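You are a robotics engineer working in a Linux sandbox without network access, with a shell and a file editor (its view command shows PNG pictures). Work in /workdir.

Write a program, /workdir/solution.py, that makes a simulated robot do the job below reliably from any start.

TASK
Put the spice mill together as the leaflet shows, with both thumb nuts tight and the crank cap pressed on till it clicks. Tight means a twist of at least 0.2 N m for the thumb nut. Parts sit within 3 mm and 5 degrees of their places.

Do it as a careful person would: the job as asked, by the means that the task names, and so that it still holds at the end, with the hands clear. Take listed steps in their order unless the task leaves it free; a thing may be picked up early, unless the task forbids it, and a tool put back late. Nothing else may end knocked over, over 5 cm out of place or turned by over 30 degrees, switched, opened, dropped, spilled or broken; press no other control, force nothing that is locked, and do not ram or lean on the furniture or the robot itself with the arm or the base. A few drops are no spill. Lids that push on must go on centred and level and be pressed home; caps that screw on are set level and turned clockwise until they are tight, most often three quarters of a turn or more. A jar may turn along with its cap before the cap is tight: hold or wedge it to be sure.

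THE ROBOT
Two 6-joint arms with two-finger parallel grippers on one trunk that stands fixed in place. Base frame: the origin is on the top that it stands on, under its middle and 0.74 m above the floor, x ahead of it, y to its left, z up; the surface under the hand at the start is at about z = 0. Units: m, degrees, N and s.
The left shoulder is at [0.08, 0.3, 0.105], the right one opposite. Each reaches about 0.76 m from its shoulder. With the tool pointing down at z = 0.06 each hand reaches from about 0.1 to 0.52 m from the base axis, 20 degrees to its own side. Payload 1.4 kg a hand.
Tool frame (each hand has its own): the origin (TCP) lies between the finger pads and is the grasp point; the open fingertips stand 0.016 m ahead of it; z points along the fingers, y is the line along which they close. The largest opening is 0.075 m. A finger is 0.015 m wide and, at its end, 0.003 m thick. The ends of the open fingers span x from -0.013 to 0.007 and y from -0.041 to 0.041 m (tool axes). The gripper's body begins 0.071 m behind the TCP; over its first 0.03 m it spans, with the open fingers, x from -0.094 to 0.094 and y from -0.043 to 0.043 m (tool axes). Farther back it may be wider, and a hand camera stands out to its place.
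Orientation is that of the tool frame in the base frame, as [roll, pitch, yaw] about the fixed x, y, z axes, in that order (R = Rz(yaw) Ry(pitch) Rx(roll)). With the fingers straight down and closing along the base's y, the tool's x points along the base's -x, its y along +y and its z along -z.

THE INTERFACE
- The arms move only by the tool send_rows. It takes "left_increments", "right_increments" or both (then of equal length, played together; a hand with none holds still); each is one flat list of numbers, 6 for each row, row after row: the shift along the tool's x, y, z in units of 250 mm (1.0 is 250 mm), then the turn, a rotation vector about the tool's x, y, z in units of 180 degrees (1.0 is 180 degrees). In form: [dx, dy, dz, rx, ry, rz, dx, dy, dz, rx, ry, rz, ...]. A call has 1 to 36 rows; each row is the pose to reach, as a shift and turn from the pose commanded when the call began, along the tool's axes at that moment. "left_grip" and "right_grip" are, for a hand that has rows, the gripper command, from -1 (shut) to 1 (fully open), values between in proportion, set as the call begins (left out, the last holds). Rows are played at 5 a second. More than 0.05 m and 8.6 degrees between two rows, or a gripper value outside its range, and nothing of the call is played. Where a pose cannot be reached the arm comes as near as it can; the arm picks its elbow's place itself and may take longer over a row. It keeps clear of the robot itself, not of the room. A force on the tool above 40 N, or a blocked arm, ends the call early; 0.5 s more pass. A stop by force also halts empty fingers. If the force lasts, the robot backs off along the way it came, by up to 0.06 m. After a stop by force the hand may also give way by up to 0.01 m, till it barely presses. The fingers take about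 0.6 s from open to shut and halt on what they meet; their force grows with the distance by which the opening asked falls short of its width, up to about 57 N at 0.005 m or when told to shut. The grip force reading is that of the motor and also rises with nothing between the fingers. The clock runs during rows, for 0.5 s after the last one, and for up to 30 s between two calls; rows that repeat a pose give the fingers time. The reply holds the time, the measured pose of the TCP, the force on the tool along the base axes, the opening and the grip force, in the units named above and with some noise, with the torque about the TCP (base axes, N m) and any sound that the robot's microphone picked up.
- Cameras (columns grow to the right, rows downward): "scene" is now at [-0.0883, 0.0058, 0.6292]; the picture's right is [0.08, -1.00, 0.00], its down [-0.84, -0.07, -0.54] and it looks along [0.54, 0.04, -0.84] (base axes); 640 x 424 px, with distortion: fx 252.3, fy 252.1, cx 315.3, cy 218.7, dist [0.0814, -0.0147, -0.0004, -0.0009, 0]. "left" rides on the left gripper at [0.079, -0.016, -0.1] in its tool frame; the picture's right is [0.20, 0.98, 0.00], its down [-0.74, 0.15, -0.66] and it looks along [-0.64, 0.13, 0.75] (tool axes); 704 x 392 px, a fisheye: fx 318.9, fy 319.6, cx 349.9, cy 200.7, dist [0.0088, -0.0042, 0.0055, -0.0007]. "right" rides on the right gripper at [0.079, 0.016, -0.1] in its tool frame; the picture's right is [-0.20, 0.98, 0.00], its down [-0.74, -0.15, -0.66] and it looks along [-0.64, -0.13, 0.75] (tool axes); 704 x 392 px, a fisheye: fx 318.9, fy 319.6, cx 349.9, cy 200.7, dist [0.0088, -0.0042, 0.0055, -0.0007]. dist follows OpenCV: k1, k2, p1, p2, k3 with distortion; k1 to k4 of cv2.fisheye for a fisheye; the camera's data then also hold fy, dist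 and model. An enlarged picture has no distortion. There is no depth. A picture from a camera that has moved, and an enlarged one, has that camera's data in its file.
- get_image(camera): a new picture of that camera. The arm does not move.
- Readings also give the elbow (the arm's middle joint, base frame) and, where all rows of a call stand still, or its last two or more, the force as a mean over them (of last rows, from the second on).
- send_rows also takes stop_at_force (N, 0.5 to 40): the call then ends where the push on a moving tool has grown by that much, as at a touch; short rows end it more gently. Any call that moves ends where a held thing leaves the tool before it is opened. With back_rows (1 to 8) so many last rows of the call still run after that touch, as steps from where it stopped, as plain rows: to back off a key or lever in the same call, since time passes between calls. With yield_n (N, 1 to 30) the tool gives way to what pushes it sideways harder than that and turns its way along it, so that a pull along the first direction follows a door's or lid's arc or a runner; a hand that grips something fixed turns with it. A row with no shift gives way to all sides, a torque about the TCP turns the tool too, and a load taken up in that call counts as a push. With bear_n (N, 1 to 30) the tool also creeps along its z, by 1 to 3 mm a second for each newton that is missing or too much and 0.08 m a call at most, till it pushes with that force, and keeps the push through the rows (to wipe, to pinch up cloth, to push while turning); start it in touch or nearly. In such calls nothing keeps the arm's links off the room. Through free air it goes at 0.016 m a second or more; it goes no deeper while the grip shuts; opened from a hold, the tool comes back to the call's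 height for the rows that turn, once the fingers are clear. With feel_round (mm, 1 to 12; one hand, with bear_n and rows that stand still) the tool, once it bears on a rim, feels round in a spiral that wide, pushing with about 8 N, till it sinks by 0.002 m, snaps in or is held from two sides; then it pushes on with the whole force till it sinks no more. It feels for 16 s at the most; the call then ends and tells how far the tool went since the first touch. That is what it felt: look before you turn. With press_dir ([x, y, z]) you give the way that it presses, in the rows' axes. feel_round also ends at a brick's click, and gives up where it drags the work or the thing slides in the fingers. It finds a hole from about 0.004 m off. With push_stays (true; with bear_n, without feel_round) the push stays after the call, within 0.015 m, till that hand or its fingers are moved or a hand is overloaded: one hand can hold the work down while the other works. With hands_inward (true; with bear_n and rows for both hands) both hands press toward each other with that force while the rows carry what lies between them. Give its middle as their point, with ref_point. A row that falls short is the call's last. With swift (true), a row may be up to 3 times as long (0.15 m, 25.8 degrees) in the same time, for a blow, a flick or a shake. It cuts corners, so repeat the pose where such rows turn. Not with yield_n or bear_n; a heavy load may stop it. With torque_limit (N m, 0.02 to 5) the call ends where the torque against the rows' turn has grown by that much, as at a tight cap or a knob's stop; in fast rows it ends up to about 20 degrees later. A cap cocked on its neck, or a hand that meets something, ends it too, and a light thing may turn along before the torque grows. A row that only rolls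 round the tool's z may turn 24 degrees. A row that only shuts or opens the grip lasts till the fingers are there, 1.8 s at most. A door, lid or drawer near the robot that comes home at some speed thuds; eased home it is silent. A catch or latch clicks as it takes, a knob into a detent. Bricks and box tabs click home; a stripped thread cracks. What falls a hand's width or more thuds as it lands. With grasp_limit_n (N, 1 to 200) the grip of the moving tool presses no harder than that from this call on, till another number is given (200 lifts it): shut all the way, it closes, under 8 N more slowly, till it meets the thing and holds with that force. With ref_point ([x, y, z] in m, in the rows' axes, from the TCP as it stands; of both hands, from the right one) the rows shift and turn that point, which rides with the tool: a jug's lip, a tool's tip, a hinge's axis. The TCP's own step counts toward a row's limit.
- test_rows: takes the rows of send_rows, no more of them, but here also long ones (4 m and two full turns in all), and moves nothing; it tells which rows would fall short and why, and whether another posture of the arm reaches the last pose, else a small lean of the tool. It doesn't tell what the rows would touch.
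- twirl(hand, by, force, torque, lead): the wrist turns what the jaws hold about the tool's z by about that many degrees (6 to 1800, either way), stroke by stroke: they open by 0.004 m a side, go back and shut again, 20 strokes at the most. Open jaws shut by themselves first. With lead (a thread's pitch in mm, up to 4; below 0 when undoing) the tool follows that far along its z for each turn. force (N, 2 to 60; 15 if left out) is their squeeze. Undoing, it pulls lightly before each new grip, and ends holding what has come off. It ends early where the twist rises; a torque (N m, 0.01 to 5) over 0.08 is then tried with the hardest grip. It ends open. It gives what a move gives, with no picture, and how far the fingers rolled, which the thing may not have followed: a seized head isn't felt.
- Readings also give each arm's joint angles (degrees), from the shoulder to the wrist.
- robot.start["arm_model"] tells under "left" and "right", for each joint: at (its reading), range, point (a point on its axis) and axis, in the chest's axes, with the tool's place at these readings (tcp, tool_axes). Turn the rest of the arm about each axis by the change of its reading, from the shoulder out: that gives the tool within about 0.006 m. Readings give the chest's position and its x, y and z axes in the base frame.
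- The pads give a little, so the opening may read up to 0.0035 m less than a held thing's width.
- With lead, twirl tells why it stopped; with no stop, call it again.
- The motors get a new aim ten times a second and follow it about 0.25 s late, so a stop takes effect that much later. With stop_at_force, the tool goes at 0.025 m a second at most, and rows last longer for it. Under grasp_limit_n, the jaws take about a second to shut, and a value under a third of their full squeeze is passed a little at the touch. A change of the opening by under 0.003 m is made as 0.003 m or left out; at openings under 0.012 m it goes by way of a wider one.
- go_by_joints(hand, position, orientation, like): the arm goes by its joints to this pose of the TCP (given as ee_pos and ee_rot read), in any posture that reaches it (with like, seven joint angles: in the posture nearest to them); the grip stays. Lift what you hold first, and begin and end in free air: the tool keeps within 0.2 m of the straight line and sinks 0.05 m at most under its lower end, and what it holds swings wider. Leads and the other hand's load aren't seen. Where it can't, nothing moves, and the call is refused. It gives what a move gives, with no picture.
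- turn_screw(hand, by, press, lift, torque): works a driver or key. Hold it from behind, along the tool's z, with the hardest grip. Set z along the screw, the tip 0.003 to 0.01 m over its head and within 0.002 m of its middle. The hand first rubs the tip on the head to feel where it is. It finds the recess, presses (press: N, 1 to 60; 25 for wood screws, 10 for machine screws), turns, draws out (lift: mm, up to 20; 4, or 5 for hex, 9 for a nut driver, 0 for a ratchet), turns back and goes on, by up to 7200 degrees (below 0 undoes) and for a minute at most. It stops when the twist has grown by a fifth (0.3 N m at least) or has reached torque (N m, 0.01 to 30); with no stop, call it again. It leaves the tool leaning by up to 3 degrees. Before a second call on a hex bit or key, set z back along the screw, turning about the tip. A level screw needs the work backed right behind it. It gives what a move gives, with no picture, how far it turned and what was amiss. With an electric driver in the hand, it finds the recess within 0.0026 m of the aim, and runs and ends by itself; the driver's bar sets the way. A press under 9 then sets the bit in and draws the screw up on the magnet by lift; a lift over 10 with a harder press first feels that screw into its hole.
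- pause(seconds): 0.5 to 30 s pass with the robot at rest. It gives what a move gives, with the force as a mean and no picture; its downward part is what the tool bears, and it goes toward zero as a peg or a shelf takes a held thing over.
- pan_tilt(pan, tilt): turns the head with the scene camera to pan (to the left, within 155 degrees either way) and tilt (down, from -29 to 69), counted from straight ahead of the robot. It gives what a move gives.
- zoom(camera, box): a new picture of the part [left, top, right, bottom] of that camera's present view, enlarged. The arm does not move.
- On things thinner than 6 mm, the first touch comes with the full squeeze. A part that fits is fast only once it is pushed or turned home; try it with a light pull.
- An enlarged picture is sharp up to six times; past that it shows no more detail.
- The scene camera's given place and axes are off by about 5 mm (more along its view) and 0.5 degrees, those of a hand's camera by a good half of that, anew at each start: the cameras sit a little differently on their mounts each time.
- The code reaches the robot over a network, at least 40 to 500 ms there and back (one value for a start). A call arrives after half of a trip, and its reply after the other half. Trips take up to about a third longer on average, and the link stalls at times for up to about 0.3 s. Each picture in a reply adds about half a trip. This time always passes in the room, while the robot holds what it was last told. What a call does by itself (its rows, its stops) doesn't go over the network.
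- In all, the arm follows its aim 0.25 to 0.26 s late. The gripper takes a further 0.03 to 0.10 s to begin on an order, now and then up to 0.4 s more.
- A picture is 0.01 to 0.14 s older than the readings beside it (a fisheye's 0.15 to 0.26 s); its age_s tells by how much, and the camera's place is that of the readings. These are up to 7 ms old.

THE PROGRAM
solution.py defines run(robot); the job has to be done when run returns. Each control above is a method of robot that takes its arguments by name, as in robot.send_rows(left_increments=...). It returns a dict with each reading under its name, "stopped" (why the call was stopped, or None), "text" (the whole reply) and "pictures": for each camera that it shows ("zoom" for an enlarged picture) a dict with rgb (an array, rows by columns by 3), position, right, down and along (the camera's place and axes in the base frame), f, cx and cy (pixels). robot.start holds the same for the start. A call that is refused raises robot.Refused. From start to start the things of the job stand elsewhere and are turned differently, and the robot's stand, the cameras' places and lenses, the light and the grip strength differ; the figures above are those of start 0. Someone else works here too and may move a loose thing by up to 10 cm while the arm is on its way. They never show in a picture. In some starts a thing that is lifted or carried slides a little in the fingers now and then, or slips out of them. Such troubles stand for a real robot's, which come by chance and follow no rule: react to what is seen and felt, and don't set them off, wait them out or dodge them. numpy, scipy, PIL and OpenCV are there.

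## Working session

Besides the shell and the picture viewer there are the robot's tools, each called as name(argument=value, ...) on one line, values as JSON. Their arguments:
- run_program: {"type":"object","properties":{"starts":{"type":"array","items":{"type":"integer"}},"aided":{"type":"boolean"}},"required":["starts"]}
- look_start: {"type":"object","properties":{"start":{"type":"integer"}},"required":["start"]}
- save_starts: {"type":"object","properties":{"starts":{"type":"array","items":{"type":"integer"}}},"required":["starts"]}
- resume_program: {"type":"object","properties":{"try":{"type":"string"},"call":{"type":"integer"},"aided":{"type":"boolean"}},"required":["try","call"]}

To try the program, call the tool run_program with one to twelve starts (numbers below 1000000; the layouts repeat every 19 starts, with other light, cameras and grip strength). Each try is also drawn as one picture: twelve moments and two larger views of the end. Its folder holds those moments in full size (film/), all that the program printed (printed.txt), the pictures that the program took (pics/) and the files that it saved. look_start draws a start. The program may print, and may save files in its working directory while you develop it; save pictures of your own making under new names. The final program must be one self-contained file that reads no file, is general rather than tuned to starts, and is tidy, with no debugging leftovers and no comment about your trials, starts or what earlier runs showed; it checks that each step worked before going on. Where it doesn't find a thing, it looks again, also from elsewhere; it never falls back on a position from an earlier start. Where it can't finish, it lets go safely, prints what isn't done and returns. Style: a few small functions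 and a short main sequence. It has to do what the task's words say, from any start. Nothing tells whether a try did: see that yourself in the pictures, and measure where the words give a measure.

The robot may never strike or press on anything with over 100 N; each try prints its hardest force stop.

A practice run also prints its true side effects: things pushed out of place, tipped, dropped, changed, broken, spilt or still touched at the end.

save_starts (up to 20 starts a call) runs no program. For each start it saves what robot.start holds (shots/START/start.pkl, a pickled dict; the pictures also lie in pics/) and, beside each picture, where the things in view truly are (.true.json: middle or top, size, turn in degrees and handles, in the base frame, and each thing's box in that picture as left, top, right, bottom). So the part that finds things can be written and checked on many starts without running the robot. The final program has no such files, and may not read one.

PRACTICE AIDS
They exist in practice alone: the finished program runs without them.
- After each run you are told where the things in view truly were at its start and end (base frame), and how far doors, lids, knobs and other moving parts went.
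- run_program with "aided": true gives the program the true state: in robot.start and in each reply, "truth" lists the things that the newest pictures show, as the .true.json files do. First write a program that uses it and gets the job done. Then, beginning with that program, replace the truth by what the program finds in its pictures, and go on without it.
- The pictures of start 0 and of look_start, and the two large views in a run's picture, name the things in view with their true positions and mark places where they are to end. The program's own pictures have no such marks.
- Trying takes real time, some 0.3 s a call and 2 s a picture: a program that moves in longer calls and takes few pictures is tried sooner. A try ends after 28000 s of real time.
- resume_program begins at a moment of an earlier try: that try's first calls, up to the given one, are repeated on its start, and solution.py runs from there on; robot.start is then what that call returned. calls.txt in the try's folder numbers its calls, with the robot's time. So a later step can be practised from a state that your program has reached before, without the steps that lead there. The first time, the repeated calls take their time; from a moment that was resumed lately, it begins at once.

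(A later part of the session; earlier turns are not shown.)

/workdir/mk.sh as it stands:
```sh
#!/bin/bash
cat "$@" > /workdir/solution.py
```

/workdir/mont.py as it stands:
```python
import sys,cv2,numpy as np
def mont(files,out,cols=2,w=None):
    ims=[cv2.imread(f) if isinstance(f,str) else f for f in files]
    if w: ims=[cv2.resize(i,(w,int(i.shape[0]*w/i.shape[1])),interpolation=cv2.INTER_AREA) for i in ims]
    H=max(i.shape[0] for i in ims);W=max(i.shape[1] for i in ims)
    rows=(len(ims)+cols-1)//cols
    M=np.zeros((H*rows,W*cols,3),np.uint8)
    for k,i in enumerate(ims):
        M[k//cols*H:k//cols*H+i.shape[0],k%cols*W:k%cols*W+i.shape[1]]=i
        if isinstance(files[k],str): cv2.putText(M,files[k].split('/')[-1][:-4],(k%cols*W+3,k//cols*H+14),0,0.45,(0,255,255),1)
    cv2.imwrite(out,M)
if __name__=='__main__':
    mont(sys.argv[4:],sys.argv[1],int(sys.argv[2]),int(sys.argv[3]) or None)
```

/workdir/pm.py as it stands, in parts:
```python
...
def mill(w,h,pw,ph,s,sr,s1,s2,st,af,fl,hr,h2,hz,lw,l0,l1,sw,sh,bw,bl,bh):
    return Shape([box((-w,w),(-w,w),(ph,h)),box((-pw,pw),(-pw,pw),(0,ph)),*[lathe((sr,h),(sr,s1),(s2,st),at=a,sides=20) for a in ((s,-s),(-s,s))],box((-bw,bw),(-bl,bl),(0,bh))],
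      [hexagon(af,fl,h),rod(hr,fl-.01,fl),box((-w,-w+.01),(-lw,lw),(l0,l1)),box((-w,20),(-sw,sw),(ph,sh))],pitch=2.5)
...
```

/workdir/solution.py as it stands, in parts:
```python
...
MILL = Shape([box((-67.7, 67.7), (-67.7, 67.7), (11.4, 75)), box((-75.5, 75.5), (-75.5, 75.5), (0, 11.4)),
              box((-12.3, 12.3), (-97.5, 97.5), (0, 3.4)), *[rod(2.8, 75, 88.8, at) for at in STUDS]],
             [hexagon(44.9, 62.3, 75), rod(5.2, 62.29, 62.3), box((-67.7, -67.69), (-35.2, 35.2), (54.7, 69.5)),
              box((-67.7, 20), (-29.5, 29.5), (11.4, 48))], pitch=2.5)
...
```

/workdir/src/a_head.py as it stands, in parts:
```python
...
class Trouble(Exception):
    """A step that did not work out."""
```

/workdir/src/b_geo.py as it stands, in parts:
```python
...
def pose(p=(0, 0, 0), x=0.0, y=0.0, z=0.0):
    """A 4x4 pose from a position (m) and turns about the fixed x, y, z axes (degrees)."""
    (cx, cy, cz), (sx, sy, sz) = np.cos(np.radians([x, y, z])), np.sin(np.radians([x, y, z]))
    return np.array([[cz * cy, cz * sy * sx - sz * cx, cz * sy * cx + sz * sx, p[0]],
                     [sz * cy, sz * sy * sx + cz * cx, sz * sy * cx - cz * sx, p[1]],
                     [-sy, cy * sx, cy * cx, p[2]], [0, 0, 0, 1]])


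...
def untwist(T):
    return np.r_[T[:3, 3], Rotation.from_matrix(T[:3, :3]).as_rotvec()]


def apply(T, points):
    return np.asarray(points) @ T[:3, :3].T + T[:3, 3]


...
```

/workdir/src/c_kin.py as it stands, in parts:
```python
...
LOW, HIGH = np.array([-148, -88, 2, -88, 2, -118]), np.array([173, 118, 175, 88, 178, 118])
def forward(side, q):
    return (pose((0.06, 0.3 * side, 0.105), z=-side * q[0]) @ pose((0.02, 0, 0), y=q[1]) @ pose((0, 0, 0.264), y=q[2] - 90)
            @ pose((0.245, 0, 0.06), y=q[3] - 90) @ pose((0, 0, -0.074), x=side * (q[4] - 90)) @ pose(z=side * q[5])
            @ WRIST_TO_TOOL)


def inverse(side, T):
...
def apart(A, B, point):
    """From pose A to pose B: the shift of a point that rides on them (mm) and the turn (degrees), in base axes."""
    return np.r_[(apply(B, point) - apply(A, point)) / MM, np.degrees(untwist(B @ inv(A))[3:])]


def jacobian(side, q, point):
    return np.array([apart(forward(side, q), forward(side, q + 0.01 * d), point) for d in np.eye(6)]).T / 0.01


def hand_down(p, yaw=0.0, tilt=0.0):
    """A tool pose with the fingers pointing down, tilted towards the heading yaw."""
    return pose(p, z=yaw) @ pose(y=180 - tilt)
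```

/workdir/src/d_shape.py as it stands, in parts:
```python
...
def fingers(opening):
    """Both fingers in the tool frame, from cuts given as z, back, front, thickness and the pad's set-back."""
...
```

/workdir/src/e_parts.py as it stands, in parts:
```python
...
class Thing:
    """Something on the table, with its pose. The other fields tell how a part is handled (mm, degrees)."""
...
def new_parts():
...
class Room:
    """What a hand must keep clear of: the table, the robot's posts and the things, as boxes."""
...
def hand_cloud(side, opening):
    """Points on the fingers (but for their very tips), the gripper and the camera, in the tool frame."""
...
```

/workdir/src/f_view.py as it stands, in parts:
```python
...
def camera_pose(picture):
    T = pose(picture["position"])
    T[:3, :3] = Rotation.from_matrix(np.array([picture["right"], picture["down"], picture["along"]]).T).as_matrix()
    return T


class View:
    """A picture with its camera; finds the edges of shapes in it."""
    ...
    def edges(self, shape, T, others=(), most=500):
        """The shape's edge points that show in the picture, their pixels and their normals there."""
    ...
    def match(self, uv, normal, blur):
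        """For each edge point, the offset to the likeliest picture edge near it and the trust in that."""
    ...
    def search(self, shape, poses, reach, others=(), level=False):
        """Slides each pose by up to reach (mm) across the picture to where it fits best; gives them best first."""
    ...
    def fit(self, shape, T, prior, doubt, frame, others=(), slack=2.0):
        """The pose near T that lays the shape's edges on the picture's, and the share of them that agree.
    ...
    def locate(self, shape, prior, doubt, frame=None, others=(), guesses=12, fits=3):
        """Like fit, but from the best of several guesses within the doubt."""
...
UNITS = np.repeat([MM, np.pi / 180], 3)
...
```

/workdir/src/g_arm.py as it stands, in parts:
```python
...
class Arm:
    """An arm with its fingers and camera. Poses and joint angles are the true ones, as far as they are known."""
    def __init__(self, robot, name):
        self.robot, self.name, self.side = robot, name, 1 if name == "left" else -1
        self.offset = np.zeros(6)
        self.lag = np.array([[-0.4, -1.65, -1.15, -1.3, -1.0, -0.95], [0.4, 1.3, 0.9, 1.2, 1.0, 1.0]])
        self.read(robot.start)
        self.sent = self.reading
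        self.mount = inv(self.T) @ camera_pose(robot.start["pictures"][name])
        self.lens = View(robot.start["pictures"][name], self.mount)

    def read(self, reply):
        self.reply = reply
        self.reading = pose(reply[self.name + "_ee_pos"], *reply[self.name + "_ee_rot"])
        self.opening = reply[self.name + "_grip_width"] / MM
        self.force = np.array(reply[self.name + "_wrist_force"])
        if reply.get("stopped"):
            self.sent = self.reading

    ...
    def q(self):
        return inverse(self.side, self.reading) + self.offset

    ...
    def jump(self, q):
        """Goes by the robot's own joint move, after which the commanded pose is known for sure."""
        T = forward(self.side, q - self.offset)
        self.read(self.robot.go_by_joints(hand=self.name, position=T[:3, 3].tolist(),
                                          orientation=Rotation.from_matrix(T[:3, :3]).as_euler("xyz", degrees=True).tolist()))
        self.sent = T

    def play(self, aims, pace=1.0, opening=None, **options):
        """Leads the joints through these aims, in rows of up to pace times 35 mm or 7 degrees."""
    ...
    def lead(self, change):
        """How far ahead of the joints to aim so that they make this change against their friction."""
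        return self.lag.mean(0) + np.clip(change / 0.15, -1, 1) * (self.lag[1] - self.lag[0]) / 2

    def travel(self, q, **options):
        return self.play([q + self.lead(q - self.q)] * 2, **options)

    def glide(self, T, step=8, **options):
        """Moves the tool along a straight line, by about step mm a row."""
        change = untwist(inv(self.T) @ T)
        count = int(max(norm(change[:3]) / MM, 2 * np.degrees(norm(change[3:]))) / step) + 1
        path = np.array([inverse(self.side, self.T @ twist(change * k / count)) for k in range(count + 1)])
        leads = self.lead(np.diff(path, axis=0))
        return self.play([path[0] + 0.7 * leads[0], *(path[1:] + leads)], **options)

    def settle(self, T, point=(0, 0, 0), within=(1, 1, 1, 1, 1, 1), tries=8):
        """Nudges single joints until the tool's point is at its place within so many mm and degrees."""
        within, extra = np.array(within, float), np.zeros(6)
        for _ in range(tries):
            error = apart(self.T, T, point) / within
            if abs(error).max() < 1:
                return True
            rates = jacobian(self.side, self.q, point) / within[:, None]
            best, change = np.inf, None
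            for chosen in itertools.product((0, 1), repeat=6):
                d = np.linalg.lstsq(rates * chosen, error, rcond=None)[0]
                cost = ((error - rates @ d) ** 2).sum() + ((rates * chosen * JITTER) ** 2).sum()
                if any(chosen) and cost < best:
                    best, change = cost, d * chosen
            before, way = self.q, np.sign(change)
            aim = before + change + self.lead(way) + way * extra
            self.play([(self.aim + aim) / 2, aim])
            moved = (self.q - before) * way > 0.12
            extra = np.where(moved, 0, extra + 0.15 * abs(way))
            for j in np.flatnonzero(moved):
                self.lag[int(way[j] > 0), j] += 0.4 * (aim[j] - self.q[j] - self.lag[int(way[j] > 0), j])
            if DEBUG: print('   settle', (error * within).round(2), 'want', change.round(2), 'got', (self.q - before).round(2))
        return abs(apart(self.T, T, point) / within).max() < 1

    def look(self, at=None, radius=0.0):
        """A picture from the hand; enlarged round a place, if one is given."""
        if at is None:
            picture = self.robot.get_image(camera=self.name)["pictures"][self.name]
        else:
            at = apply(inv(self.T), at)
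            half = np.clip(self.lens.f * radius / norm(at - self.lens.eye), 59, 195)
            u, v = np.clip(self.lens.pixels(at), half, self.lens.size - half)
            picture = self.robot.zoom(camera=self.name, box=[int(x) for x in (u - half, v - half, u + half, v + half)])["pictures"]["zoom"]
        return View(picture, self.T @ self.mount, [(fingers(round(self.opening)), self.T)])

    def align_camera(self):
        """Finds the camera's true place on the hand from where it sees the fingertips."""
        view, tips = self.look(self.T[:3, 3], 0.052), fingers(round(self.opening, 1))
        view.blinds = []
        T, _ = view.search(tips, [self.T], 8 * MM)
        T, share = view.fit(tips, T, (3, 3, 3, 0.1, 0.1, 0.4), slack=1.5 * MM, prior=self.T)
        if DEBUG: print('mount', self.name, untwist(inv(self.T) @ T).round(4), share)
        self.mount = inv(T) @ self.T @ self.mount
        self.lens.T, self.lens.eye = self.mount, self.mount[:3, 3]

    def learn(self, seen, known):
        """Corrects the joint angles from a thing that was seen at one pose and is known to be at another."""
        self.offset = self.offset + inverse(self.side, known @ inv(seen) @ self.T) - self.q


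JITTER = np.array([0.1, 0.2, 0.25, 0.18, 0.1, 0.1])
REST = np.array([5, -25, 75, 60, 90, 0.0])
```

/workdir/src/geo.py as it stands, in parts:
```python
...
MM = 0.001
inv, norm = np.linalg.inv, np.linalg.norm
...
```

```bash
cd /workdir && python3 -c "
import json
print([t for t in json.load(open('shots/3/pics/000_scene.true.json'))['things'] if t['name']=='leaflet'] if 0 else open('shots/3/pics/000_scene.true.json').read()[-700:])"
python3 - <<'E'
s=open('/workdir/src/g_arm.py').read()
s=s.replace('''        self.offset = np.zeros(6)
''','''        self.offset, self.slack, self.motors = np.zeros(6), np.zeros(6), np.zeros(6)
        self.part, self.hold = None, None
''')
s=s.replace('''        if reply.get("stopped"):''','''        motors = np.delete(reply[self.name + "_joint angles"], 2)
        self.slack, self.motors = np.clip(self.slack - (motors - self.motors), -BACKLASH, BACKLASH), motors
        if reply.get("stopped"):''')
s=s.replace("return inverse(self.side, self.reading) + self.offset","return inverse(self.side, self.reading) + self.offset + self.slack")
s=s.replace('''        return self.lag.mean(0) + np.clip(change / 0.15, -1, 1) * (self.lag[1] - self.lag[0]) / 2
''','''        way = np.clip(change / 0.15, -1, 1)
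        return self.lag.mean(0) + way * ((self.lag[1] - self.lag[0]) / 2 + BACKLASH) - (1 - abs(way)) * self.slack
''')
a=s.index('    def settle('); b=s.index('    def look(')
s=s[:a]+'''    def best_nudge(self, T, point, within):
        """The change of as few joints as will do to bring the tool to a pose."""
        error, rates = apart(self.T, T, point) / within, jacobian(self.side, self.q, point) / np.array(within)[:, None]
        changes = [np.linalg.lstsq(rates * chosen, error, rcond=None)[0] * chosen for chosen in SUBSETS]
        return min(changes, key=lambda d: ((error - rates @ d) ** 2).sum() + ((rates * (d != 0) * JITTER) ** 2).sum())

    def settle(self, T, point=(0, 0, 0), within=(1, 1, 1, 1, 1, 1), tries=6):
        """Nudges the joints until a point of the tool is at its place within so many mm and degrees."""
        extra = np.zeros(6)
        for _ in range(tries):
            if (abs(apart(self.T, T, point)) < within).all():
                break
            change, before = self.best_nudge(T, point, within), self.motors
            if DEBUG > 1: print('   settle', apart(self.T, T, point), 'want', change, end=' ')
            way = np.sign(change)
            aim = self.q + change + self.lead(way) + way * extra
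            self.play([(self.aim + aim) / 2, aim])
            moved = (self.motors - before) * way > 0.15
            extra = np.where(moved, 0, extra + 0.15 * abs(way))
            for j in np.flatnonzero(moved):
                row = int(way[j] > 0)
                self.lag[row, j] += 0.4 * (aim[j] - self.offset[j] - self.motors[j] - self.lag[row, j])
            if DEBUG > 1: print('got', self.motors - before)

    def grip(self, opening, **options):
        self.play([self.aim] * 5, opening=opening, **options)

    def cloud(self):
        points = hand_cloud(self.side, int(np.ceil(self.opening / 5)) * 5)
        return np.vstack([points, apply(self.hold, self.part.shape.cloud)]) if self.part else points

'''+s[b:]
s=s.replace('''        T, _ = view.search(tips, [self.T], 8 * MM)
        T, share = view.fit(tips, T, (3, 3, 3, 0.1, 0.1, 0.4), slack=1.5 * MM, prior=self.T)
        if DEBUG: print('mount', self.name, untwist(inv(self.T) @ T).round(4), share)''','''        T, share = view.locate(tips, self.T, (3, 3, 3, 0.1, 0.1, 0.4))
        if DEBUG: print('mount', self.name, untwist(inv(self.T) @ T) / UNITS, round(share, 2))''')
s=s.replace("REST =","BACKLASH = np.array([0.17, 0, 0, 0, 0.15, 0.12])\nSUBSETS = np.array(list(itertools.product((0, 1), repeat=6)))[1:]\nSTIFFNESS = np.radians([80, 80, 80, 10, 10, 10])\nREST =")
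open('/workdir/src/g_arm.py','w').write(s)
E
cat > src/h_plan.py <<'E'
# ---------------------------------------------------------------- choosing how to take a part

TILTS = (0, 8, 16, 24, 32, 40, 48)


def moved(T, x=0.0, y=0.0, z=0.0):
    """The pose shifted along the base axes (mm)."""
    return pose(np.array([x, y, z]) * MM) @ T


def grip_on(part, heading, tilt):
    """The tool's pose in the part's frame."""
    height = part.tips + 5 * math.cos(math.radians(tilt)) + 7 * math.sin(math.radians(tilt))
    return hand_down((0, 0, height * MM), heading, tilt) @ pose((1.5 * MM, 0, -10.5 * MM))


def gape(part):
    return min(75, part.width + 20)


def joint_room(arm, T):
    """How far (degrees) the joints are from their limits at a tool pose."""
    q = inverse(arm.side, T) - arm.offset
    return min((q - LOW).min(), (HIGH - q).min(), (155 - q[2]) / 2)


def ease(arm, room, poses, opening):
    """How well the tool poses suit the arm: above 0 they can be done, and 10 is ample."""
    joints = min(joint_room(arm, T) for T in poses) - 2
    if joints < 0:
        return joints
    cloud = hand_cloud(arm.side, opening)
    return min(10, 1.5 * joints, min(room.gap(T, cloud) for T in poses) - 3)


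def ease_table(arm, room, part, T, entry=None):
    """The ease of taking the part at T, or of fitting it there from the entry, for each tilt and heading."""
    table = np.full((len(TILTS), len(ALL_ROUND)), -99.0)
    for (i, tilt), (j, heading) in itertools.product(enumerate(TILTS), enumerate(ALL_ROUND)):
        tool = T @ grip_on(part, heading, tilt)
        if entry is None:
            poses = [tool, moved(tool, z=25), tool @ pose((0, 0, -35 * MM))]
        else:
            poses = [tool, moved(tool, *entry), moved(tool, *np.add(entry, (0, 0, 8)))]
        table[i, j] = ease(arm, room, poses, gape(part) if entry is None else min(75, part.width + 10))
        table[i, j] -= 0.06 * tilt + 0.01 * abs(inverse(arm.side, tool)[5])
    return table


def pair_up(part, taking, leaving, turns):
    """The best (ease, tilt, heading, turn) for a part that may be left turned by any of the turns."""
    options = [(min(a, b) + 0.2 * (a + b), tilt, heading, turn)
               for i, tilt in enumerate(TILTS) for heading in part.headings for turn in turns
               for a, b in [(taking[i, heading // 15], leaving[i, (heading + turn) // 15 % 24])]]
    return max(options)


def route(arm, room, goal):
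    """Joint waypoints to the goal that keep clear of the room; the shoulder lifts the arm as far as that takes."""
    cloud, start, up = arm.cloud(), arm.q, np.array([0, -1, 0, 0, 0, 0])
    ends = [min(25, 0.7 * room.gap(forward(arm.side, q), cloud)) for q in (start, goal)]
    best, best_margin = None, -np.inf
    for lifts in sorted(itertools.product((0, 8, 16, 28, 45), repeat=2), key=sum):
        way = [start, start + lifts[0] * up, goal + lifts[1] * up, goal]
        path = np.vstack([np.linspace(a, b, int(abs(b - a).max() / 2.5) + 2) for a, b in zip(way, way[1:])])
        needs = np.min([end + 2.5 * abs(path - q).max(1) for end, q in zip(ends, (start, goal))], axis=0).clip(0, 25)
        margin = min(room.gap(forward(arm.side, q), cloud) - need for q, need in zip(path, needs))
        if margin >= 0:
            return way[1:]
        if margin > best_margin:
            best, best_margin = way[1:], margin
    if DEBUG: print('route margin', best_margin)
    return best


E
cat > src/i_bench.py <<'E'
# ---------------------------------------------------------------- the bench: looking, moving, taking

class Bench:
    def __init__(self, robot):
        self.robot, self.arms = robot, [Arm(robot, "left"), Arm(robot, "right")]
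        self.parts = new_parts()
        self.mill, self.block, self.leaflet = Thing("mill", MILL), Thing("block", BLOCK), Thing("leaflet", LEAFLET)

    def things(self, *but):
        held = [arm.part for arm in self.arms]
        return [t for t in (self.mill, self.block, self.leaflet, *self.parts) if t.T is not None and t not in (*but, *held)]

    def room(self, *but):
        return Room(self.things(*but))

    def blinds(self, thing, arm=None):
        """The shapes that may hide the thing."""
        middle = apply(thing.T, thing.shape.middle)
        near = [(t.shape, t.T) for t in self.things(thing, self.leaflet)
                if norm(apply(t.T, t.shape.middle) - middle) < t.shape.radius + thing.shape.radius + 0.06]
        return near + ([(arm.part.shape, arm.T @ arm.hold)] if arm and arm.part not in (None, thing) else [])

    def go(self, arm, T=None, **options):
        """Moves an arm round the things to a tool pose, or to its resting place."""
        goal = REST if T is None else inverse(arm.side, T)
        way = route(arm, self.room(), goal)
        points = [arm.q] + [q for q, after in zip(way, way[1:]) if abs(q - after).max() > 0.1] + [goal]
        aims = [b + arm.lead(b - a) for a, b in zip(points, points[1:]) if abs(b - a).max() > 0.1]
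        if aims and not arm.play(aims + aims[-1:], **options):
            raise Trouble(f"the {arm.name} arm was stopped on its way: {arm.reply['stopped']}")

    def sight(self, arm, rough=False):
        """Finds where the hand truly is from its view of the mill."""
        view = arm.look() if rough else arm.look(apply(self.mill.T, (0, 0, 0.075)), 0.11)
        doubt, guesses = ((12, 12, 8, 4, 4, 4), 100) if rough else ((3, 3, 3, 1, 1, 1), 12)
        T, share = view.locate(MILL, self.mill.T, doubt, arm.T, self.blinds(self.mill, arm), guesses, 6 if rough else 3)
        if DEBUG: print(f'  sight {share:.2f}', apart(arm.T, self.mill.T @ inv(T) @ arm.T, (0, 0, 0)), snap(view, [(MILL, T, self.blinds(self.mill, arm))], 'sight'))
        if share > 0.55:
            arm.learn(T, self.mill.T)
        return share > 0.55

    def spot(self, arm, part, doubt):
        """Finds a part anew from the hand, near where it is thought to be."""
        view = arm.look(apply(part.T, part.shape.middle), part.shape.radius + 2 * doubt[0] * MM)
        T, share = view.locate(part.shape, part.T, doubt, others=self.blinds(part, arm))
        if DEBUG: print(f'  spot {part.name} {share:.2f}', apart(part.T, T, (0, 0, 0)), snap(view, [(part.shape, T, self.blinds(part, arm))], 'spot'))
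        if share > 0.45:
            part.T = T
        return share > 0.45

    def check_hold(self, arm, doubt=(1.5, 0.5, 1.5, 0.7, 1.5, 0.7)):
        """Measures how the part sits in the fingers."""
        part = arm.part
        if abs(arm.opening - part.width) > 4.5:
            raise Trouble(f"the {part.name} is not in the fingers")
        view = arm.look(apply(arm.T @ arm.hold, part.shape.middle), part.shape.radius + 8 * MM)
        T, share = view.locate(part.shape, arm.T @ arm.hold, doubt, arm.T @ pose((0, 0, 0.01)))
        if DEBUG: print(f'  hold {part.name} {arm.opening:.1f} {share:.2f}', untwist(inv(arm.T) @ T @ inv(arm.hold)) / UNITS, snap(view, [(part.shape, T, ())], 'hold'))
        if share < 0.4:
            raise Trouble(f"the {part.name} sits askew in the fingers")
        arm.hold = inv(arm.T) @ T

    def take(self, arm, part, grip):
        self.go(arm, part.T @ grip @ pose((0, 0, -45 * MM)), opening=gape(part))
        if not self.spot(arm, part, (10, 10, 5, 1, 1, 4)):
            raise Trouble(f"the {part.name} is not where it was")
        arm.glide(part.T @ grip @ pose((0, 0, -12 * MM)))
        if not self.spot(arm, part, (2, 2, 2, 0.7, 0.7, 1)):
            raise Trouble(f"the {part.name} is not where it was")
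        arm.glide(part.T @ grip, step=4)
        arm.settle(part.T @ grip, (0, 0, 0.01), (1, 1, 1, 1.2, 1.2, 1.5))
        arm.grip(0)
        arm.part, arm.hold = part, inv(arm.T) @ part.T
        arm.hold[1, 3] -= apply(arm.hold, (0, 0, (part.tips + 5) * MM))[1]
        arm.glide(moved(arm.T, z=25), step=5)
        self.check_hold(arm)

    def release(self, arm):
        part, arm.part = arm.part, None
        part.T = arm.T @ arm.hold
        arm.play([arm.q + arm.lead(np.zeros(6))], opening=min(75, part.width + 12))
        arm.grip(min(75, part.width + 12))
        arm.glide(arm.T @ pose((0, 0, -35 * MM)))

    def align(self, arm, T, within=(0.4, 0.4, 1, 1, 1, 1), point=(0, 0, 0), rounds=5):
        """Brings the held part to a pose near the mill, by eye."""
        for _ in range(rounds):
            self.sight(arm)
            at = apply(arm.hold, point)
            error = apart(arm.T, T @ inv(arm.hold), at)
            if DEBUG: print('  align', error)
            if (abs(error) < np.multiply(within, 1.2)).all():
                break
            if abs(error).max() > 4:
                arm.glide(T @ inv(arm.hold), step=4)
            arm.settle(T @ inv(arm.hold), at, within)


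E
cat > exp/common.py <<'E'
import pickle,time
DEBUG=1
np.set_printoptions(precision=2,suppress=True,linewidth=200)
SN=[0]
def snap(v,items,tag):
    im=v.rgb[...,::-1].copy()
    for shape,T,others in items:
        p,uv,n=v.edges(shape,T,others,most=1500)
        if len(uv):
            o,t=v.match(uv,n,1.5)
            for u,tt in zip(uv,t): cv2.circle(im,tuple(int(x) for x in u*16),14,(0,255,0) if tt>.3 else (0,0,255),-1,cv2.LINE_AA,4)
    SN[0]+=1; cv2.imwrite(f'd{SN[0]:03d}_{tag}.jpg',im); return f'#{SN[0]}'
NAME={'mill drawer':0,'ring burr':1,'burr spindle':2,'brass hopper':3,'thumb nut':4,'mill crank':6,'crank cap':7}
MILLY={0:.18,1:-.069,2:-.12,3:-.02,4:-.02,5:.031,6:.03,8:-.069,9:.18,10:.03,11:-.02,12:-.02,13:-.02,14:-.069,15:-.069,16:-.07,17:.18,18:-.02}
def tpose(t):
    n=t['name']; c=t['centre']; T=pose((c[0],c[1],max(t['foot_top_z'][0],0)),z=t['yaw'])
    if n=='mill drawer': return T@pose(z=90)@pose((-0.034,0,0))
    if n=='ring burr': return T@pose(z=90)
    if n=='mill crank': return T@pose((-0.0355,0,0))
    if n=='leaflet': return T@pose(z=90)@pose((-0.096,0,0))
    return T
def truth_in(b,truth):
    nut=0
    for t in truth:
        if t['name'] in NAME:
            k=NAME[t['name']]
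            if k==4: k+=nut; nut+=1
            b.parts[k].T=tpose(t)
        elif t['name']=='spindle block': b.block.T=tpose(t)
        elif t['name']=='leaflet': b.leaflet.T=tpose(t)
def show_truth(b,*names):
    r=b.robot.get_image(camera='scene')
    for t in r.get('truth',[]):
        if t['name'] in names: print('TRUTH',t['name'],apply(inv(b.mill.T),t['centre'])*1000,t['yaw'],t.get('tilt'),t['foot_top_z'])
def wake(robot):
    b=Bench(robot)
    for a in b.arms:
        a.play([[a.q[0],0,88,75,90,0]]); a.jump(np.array([5,-5,88,75,90,0.])); a.travel(REST)
        a.align_camera()
    robot.pan_tilt(pan=0,tilt=58); r=robot.get_image(camera='scene'); truth_in(b,robot.start['truth']); truth_in(b,r['truth'])
    v=View(r['pictures']['scene'],camera_pose(r['pictures']['scene']))
    T=v.search(MILL,[pose((.3255,0.03,0))],170,level=True)[0]; T,q=v.locate(MILL,T,(10,10,0,0,0,3)); print('mill',T[:2,3]*1000,heading(T),q)
    b.mill.T=T
    for a in b.arms:
        az=np.degrees(np.arctan2(T[1,3]-0.3*a.side,T[0,3]-0.06))
        U=next(U for tilt in range(5,60,3) for U in [hand_down(T[:3,3]+(0,0,.14),az,tilt)] if joint_room(a,U)>6)
        b.go(a,U); b.sight(a,True); b.sight(a); print('offset',a.offset); b.go(a)
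    return b
def plan(b,part):
    seat=b.mill.T@part.seat; room=b.room(part); opts=[]
    for a in b.arms:
        o=pair_up(part,ease_table(a,room,part,part.T),ease_table(a,room,part,seat,seat[:3,:3]@inv(part.seat)[:3,:3]@part.entry),range(0,360,360//part.turns)); opts.append((o,a.name,a))
    print('plan',part.name,[o[:2] for o in opts])
    (e,tilt,head,turn),_,a=max(opts)
    return a,grip_on(part,head,tilt),seat@pose(z=turn)
E
cat > exp/e3.py <<'E'
def run(robot):
    b=wake(robot)
    part=b.parts[1]
    t=time.process_time(); a,grip,seat=plan(b,part); print('t',time.process_time()-t)
    b.take(a,part,grip)
    b.go(a,moved(seat,z=25)@inv(a.hold)); b.check_hold(a)
    b.align(a,moved(seat,z=16))
    pickle.dump((b.mill.T,seat,a.hold,a.offset,a.sent),open('state.pkl','wb'))
    for z in (10,5,0,-5):
        T=moved(seat,z=z)@inv(a.hold)
        if z==10: a.settle(T,a.hold[:3,3],(.4,.4,1,2,2,2),tries=1)
        else: a.glide(T,step=3)
        print(z,apart(seat,a.T@a.hold,(0,0,0)),a.force)
    b.sight(a); b.check_hold(a); print(apart(seat,a.T@a.hold,(0,0,0)))
    b.release(a); b.go(a); show_truth(b,'ring burr')
E
./mk.sh src/[a-i]_*.py exp/common.py exp/e3.py
```

```text
 [282, 274, 294, 287]}, {"name": "thumb nut", "centre": [0.42, -0.364, 0.009], "size": [0.027, 0.025, 0.018], "yaw": -179.0, "tilt": 0, "foot_top_z": [0.0, 0.018], "box": [468, 206, 482, 218]}, {"name": "crank cap", "centre": [0.255, 0.261, 0.009], "size": [0.018, 0.018, 0.018], "yaw": 131.0, "tilt": 0, "foot_top_z": [0.0, 0.018], "box": [205, 255, 214, 266]}, {"name": "spindle block", "centre": [0.334, 0.295, 0.008], "size": [0.06, 0.06, 0.016], "yaw": -103.0, "tilt": 0, "foot_top_z": [0.0, 0.016], "box": [184, 217, 221, 245]}, {"name": "leaflet", "centre": [0.578, 0.182, 0.133], "size": [0.42, 0.193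, 0.265], "yaw": -97.0, "tilt": 0, "foot_top_z": [0.0, 0.265], "box": [178, 51, 348, 197]}]}
```

run_program(starts=[3], aided=true)

```text
start 3: the program ran to its end; ended at 116 s after 69 calls; force stops 0; side effects: none; picture: runs/018_start3/film.png
truly, at the start (base frame, m): mill drawer middle [0.306, 0.155, 0.02], turned -95.0 degrees; ring burr middle [0.147, 0.193, 0.013], turned -107.0 degrees; burr spindle middle [0.334, 0.295, 0.063], turned -103.0 degrees; brass hopper middle [0.427, -0.169, 0.032], turned 39.0 degrees; mill crank middle [0.198, -0.121, 0.016], turned -44.0 degrees; thumb nut middle [0.211, 0.078, 0.009], turned 63.0 degrees; thumb nut middle [0.42, -0.364, 0.009], turned -179.0 degrees; crank cap middle [0.255, 0.261, 0.009], turned 131.0 degrees; spindle block middle [0.334, 0.295, 0.008], turned -103.0 degrees; leaflet middle [0.578, 0.182, 0.133], turned -97.0 degrees
truly, at the end (base frame, m): mill drawer middle [0.306, 0.155, 0.02], turned -95.0 degrees; ring burr middle [0.325, -0.02, 0.073], turned -150.0 degrees; burr spindle middle [0.334, 0.295, 0.063], turned -103.0 degrees; brass hopper middle [0.427, -0.169, 0.032], turned 39.0 degrees; mill crank middle [0.198, -0.121, 0.016], turned -44.0 degrees; thumb nut middle [0.211, 0.078, 0.009], turned 63.0 degrees; thumb nut middle [0.42, -0.364, 0.009], turned -179.0 degrees; crank cap middle [0.255, 0.261, 0.009], turned 131.0 degrees; spindle block middle [0.334, 0.295, 0.008], turned -103.0 degrees
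mount left [ 2.71 -1.72 -1.83 -0.04  0.03  0.07] 0.51
mount right [-1.17  1.41  1.04  0.01  0.04  0.11] 0.53
mill [315.03 -16.03] 0.5183425720521349 0.7751957352861616
  sight 0.83 [-13.77  -2.97   0.34  -1.54  -1.07   0.07] #1
  sight 0.79 [ 0.62 -0.61  0.16  0.26  0.5  -0.1 ] #2
offset [ 1.61 -3.06  4.57 -2.86 -0.02  1.62]
  sight 0.78 [-13.34  11.77   0.29   0.89  -2.11   0.15] #3
  sight 0.77 [ 0.69  0.08 -0.1  -0.07  0.31  0.02] #4
offset [ 2.85 -1.74  2.49 -2.46  1.24  2.52]
plan ring burr [((np.float64(7.189851068632185), 0, 0, 60), 'left'), ((np.float64(7.580682175271539), 32, 120, 300), 'right')]
t 0.46383828699999974
  spot ring burr 0.75 [-15.86  -3.38   7.85   0.5    1.25   0.27] #5
  spot ring burr 0.72 [-2.8   0.07  0.76 -0.06  0.06  0.43] #6
  hold ring burr 43.5 0.71 [-0.78  0.05 -0.1   0.09 -0.13  0.06] #7
  hold ring burr 43.5 0.69 [-0.    0.01  0.04 -0.   -0.03 -0.01] #8
  sight 0.70 [ 1.48 -1.05  3.66 -0.81 -0.91 -0.09] #9
  align [ 2.8   6.28 -5.01  2.6  -0.42 -0.14]
  sight 0.68 [-0.35  0.39  0.46  0.22  0.01  0.1 ] #10
  align [ 0.24 -1.16  0.13 -0.46  0.03 -0.19]
  sight 0.69 [ 0.13 -0.01 -0.23 -0.23 -0.2   0.09] #11
  align [-0.66  0.35  0.8  -0.08  0.27  0.05]
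  sight 0.69 [ 0.21 -0.26 -0.13 -0.04  0.07 -0.04] #12
  align [-0.32  0.55  1.18 -0.06  0.11  0.23]
  sight 0.70 [-0.33  0.48  0.31  0.07 -0.08  0.19] #13
  align [-0.01  0.37 -0.49 -0.18  0.55 -0.67]
10 [-0.11  0.29 11.43 -0.43 -0.28  1.97] [-0.5 -0.5  0.8]
5 [ 0.55  0.41  4.84  0.04 -0.22 -0.12] [1.9 1.1 0.3]
0 [ 0.09  0.47 -0.32  0.05 -0.08 -0.05] [-0.2 -0.3  3.9]
-5 [ 0.76  0.97 -0.66  0.19 -0.24 -0.1 ] [-1.2 -1.3  8.7]
  sight 0.68 [ 0.08 -1.14  0.27  0.48 -0.13  0.14] #14
  hold ring burr 43.5 0.57 [-0.11  0.01 -0.13  0.04  0.66 -0.01] #15
[ 0.75 -0.19 -0.24  0.08 -0.09  0.02]
TRUTH ring burr [ 9.93 -4.06 73.  ] -150.0 0 [0.06, 0.086]
```

```bash
cd /workdir && rm tmp/a.png; python3 mont.py tmp/a.png 4 440 runs/018_start3/d00{5,6,7}*.jpg runs/018_start3/d013*.jpg; head -12 runs/018_start3/calls.txt; tail -3 runs/018_start3/calls.txt
```

```text
1 1.5 s send_rows
2 2.7 s go_by_joints
3 5.4 s send_rows
4 5.8 s zoom
5 8.0 s send_rows
6 9.1 s go_by_joints
7 11.8 s send_rows
8 12.2 s zoom
9 14.1 s pan_tilt
10 14.5 s get_image
11 19.0 s send_rows
12 19.4 s get_image
67 111.6 s send_rows
68 115.0 s send_rows
69 115.4 s get_image
```

View /workdir/tmp/a.png

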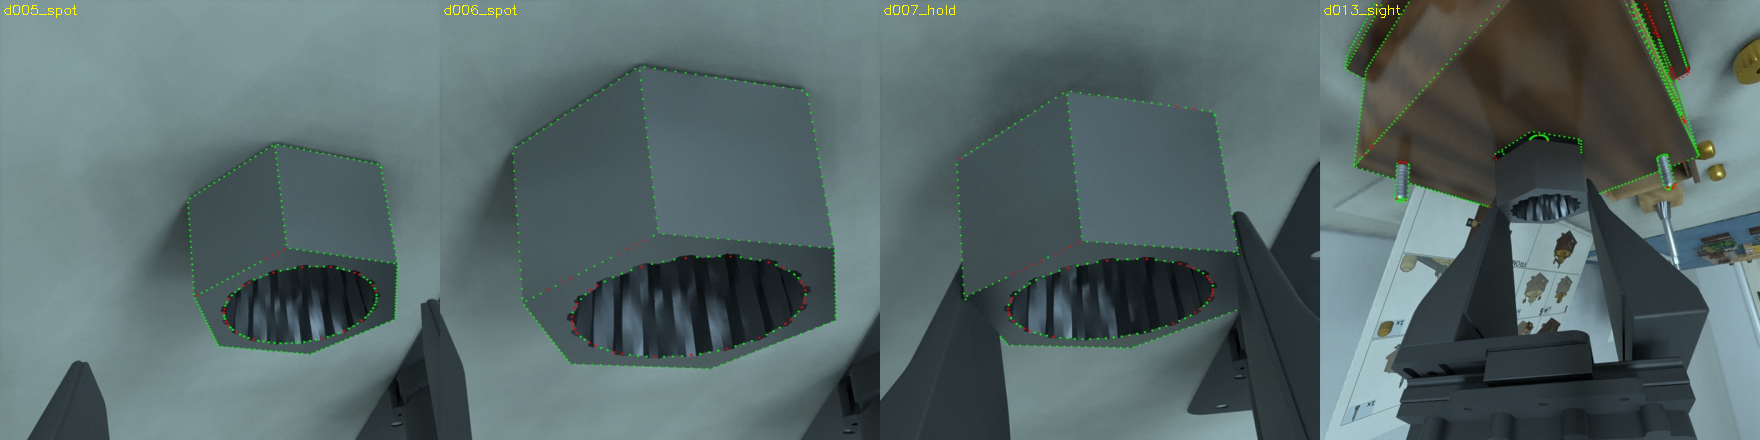

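```bash
cd /workdir && ls && wc -l src/[a-i]_*.py exp/*.py && cat mk.sh && cat src/a_head.py src/b_geo.py src/c_kin.py
```

```text
bundle.py
calib_an.py
dev.py
dims.json
dims2.json
exp
fing.py
kin0.py
kin1.py
mk.sh
models0.py
mont.py
old
pics
plot.py
pm.py
runs
shots
solution.py
src
start0
tmp
tools.py
   19 src/a_head.py
   37 src/b_geo.py
   40 src/c_kin.py
   91 src/d_shape.py
   86 src/e_parts.py
  130 src/f_view.py
  141 src/g_arm.py
   75 src/h_plan.py
   98 src/i_bench.py
   38 exp/calib.py
   41 exp/close.py
   55 exp/common.py
   39 exp/e1.py
   24 exp/e2.py
   15 exp/e3.py
   26 exp/fric.py
   19 exp/fric2.py
   23 exp/survey.py
  997 total
#!/bin/bash
cat "$@" > /workdir/solution.py
import dataclasses
import functools
import itertools
import math

import cv2
import numpy as np
from scipy.spatial import ConvexHull
from scipy.spatial.transform import Rotation

MM = 0.001
ALL_ROUND = tuple(range(0, 360, 15))
inv, norm = np.linalg.inv, np.linalg.norm


class Trouble(Exception):
    """A step that did not work out."""


# ---------------------------------------------------------------- poses

def pose(p=(0, 0, 0), x=0.0, y=0.0, z=0.0):
    """A 4x4 pose from a position (m) and turns about the fixed x, y, z axes (degrees)."""
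    (cx, cy, cz), (sx, sy, sz) = np.cos(np.radians([x, y, z])), np.sin(np.radians([x, y, z]))
    return np.array([[cz * cy, cz * sy * sx - sz * cx, cz * sy * cx + sz * sx, p[0]],
                     [sz * cy, sz * sy * sx + cz * cx, sz * sy * cx - cz * sx, p[1]],
                     [-sy, cy * sx, cy * cx, p[2]], [0, 0, 0, 1]])


def twist(v):
    """A pose from a shift and a rotation vector."""
    T = pose(v[:3])
    T[:3, :3] = cv2.Rodrigues(np.array(v[3:], float))[0]
    return T


def untwist(T):
    return np.r_[T[:3, 3], Rotation.from_matrix(T[:3, :3]).as_rotvec()]


def apply(T, points):
    return np.asarray(points) @ T[:3, :3].T + T[:3, 3]


def heading(T):
    return np.degrees(np.arctan2(T[1, 0], T[0, 0]))


def lean(T):
    return np.degrees(np.arccos(np.clip(T[2, 2], -1, 1)))


def unit(v):
    return v / np.maximum(norm(v, axis=-1, keepdims=True), 1e-12)


# ---------------------------------------------------------------- arm kinematics (side: 1 left, -1 right)

WRIST_TO_TOOL = pose((-0.044, 0, -0.1663), y=180)
LOW, HIGH = np.array([-148, -88, 2, -88, 2, -118]), np.array([173, 118, 175, 88, 178, 118])


def forward(side, q):
    return (pose((0.06, 0.3 * side, 0.105), z=-side * q[0]) @ pose((0.02, 0, 0), y=q[1]) @ pose((0, 0, 0.264), y=q[2] - 90)
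            @ pose((0.245, 0, 0.06), y=q[3] - 90) @ pose((0, 0, -0.074), x=side * (q[4] - 90)) @ pose(z=side * q[5])
            @ WRIST_TO_TOOL)


def inverse(side, T):
    wrist = T @ inv(WRIST_TO_TOOL)
    x, y, z = wrist[:3, 3] - (0.06, 0.3 * side, 0.105)
    swing = np.arctan2(y, x)
    R = pose(z=-np.degrees(swing)) @ wrist
    pitch, tip, roll = np.arctan2(R[0, 2], R[2, 2]), np.arcsin(-R[1, 2]), np.arctan2(R[1, 0], R[1, 1])
    r, z = np.hypot(x, y) - 0.02 + 0.074 * np.sin(pitch), z + 0.074 * np.cos(pitch)
    d, upper, fore = np.hypot(r, z), 0.264, np.hypot(0.245, 0.06)
    shoulder = np.arctan2(r, z) - np.arccos(np.clip((upper ** 2 + d ** 2 - fore ** 2) / (2 * upper * d), -1, 1))
    elbow = np.arccos(np.clip((d ** 2 - upper ** 2 - fore ** 2) / (2 * upper * fore), -1, 1)) + np.arctan2(0.06, 0.245)
    q = np.degrees([-side * swing, shoulder, elbow, np.pi + pitch - shoulder - elbow, np.pi / 2 + side * tip, side * roll])
    return q if d < upper + fore else q + 1000


def apart(A, B, point):
    """From pose A to pose B: the shift of a point that rides on them (mm) and the turn (degrees), in base axes."""
    return np.r_[(apply(B, point) - apply(A, point)) / MM, np.degrees(untwist(B @ inv(A))[3:])]


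def jacobian(side, q, point):
    return np.array([apart(forward(side, q), forward(side, q + 0.01 * d), point) for d in np.eye(6)]).T / 0.01


def hand_down(p, yaw=0.0, tilt=0.0):
    """A tool pose with the fingers pointing down, tilted towards the heading yaw."""
    return pose(p, z=yaw) @ pose(y=180 - tilt)
```

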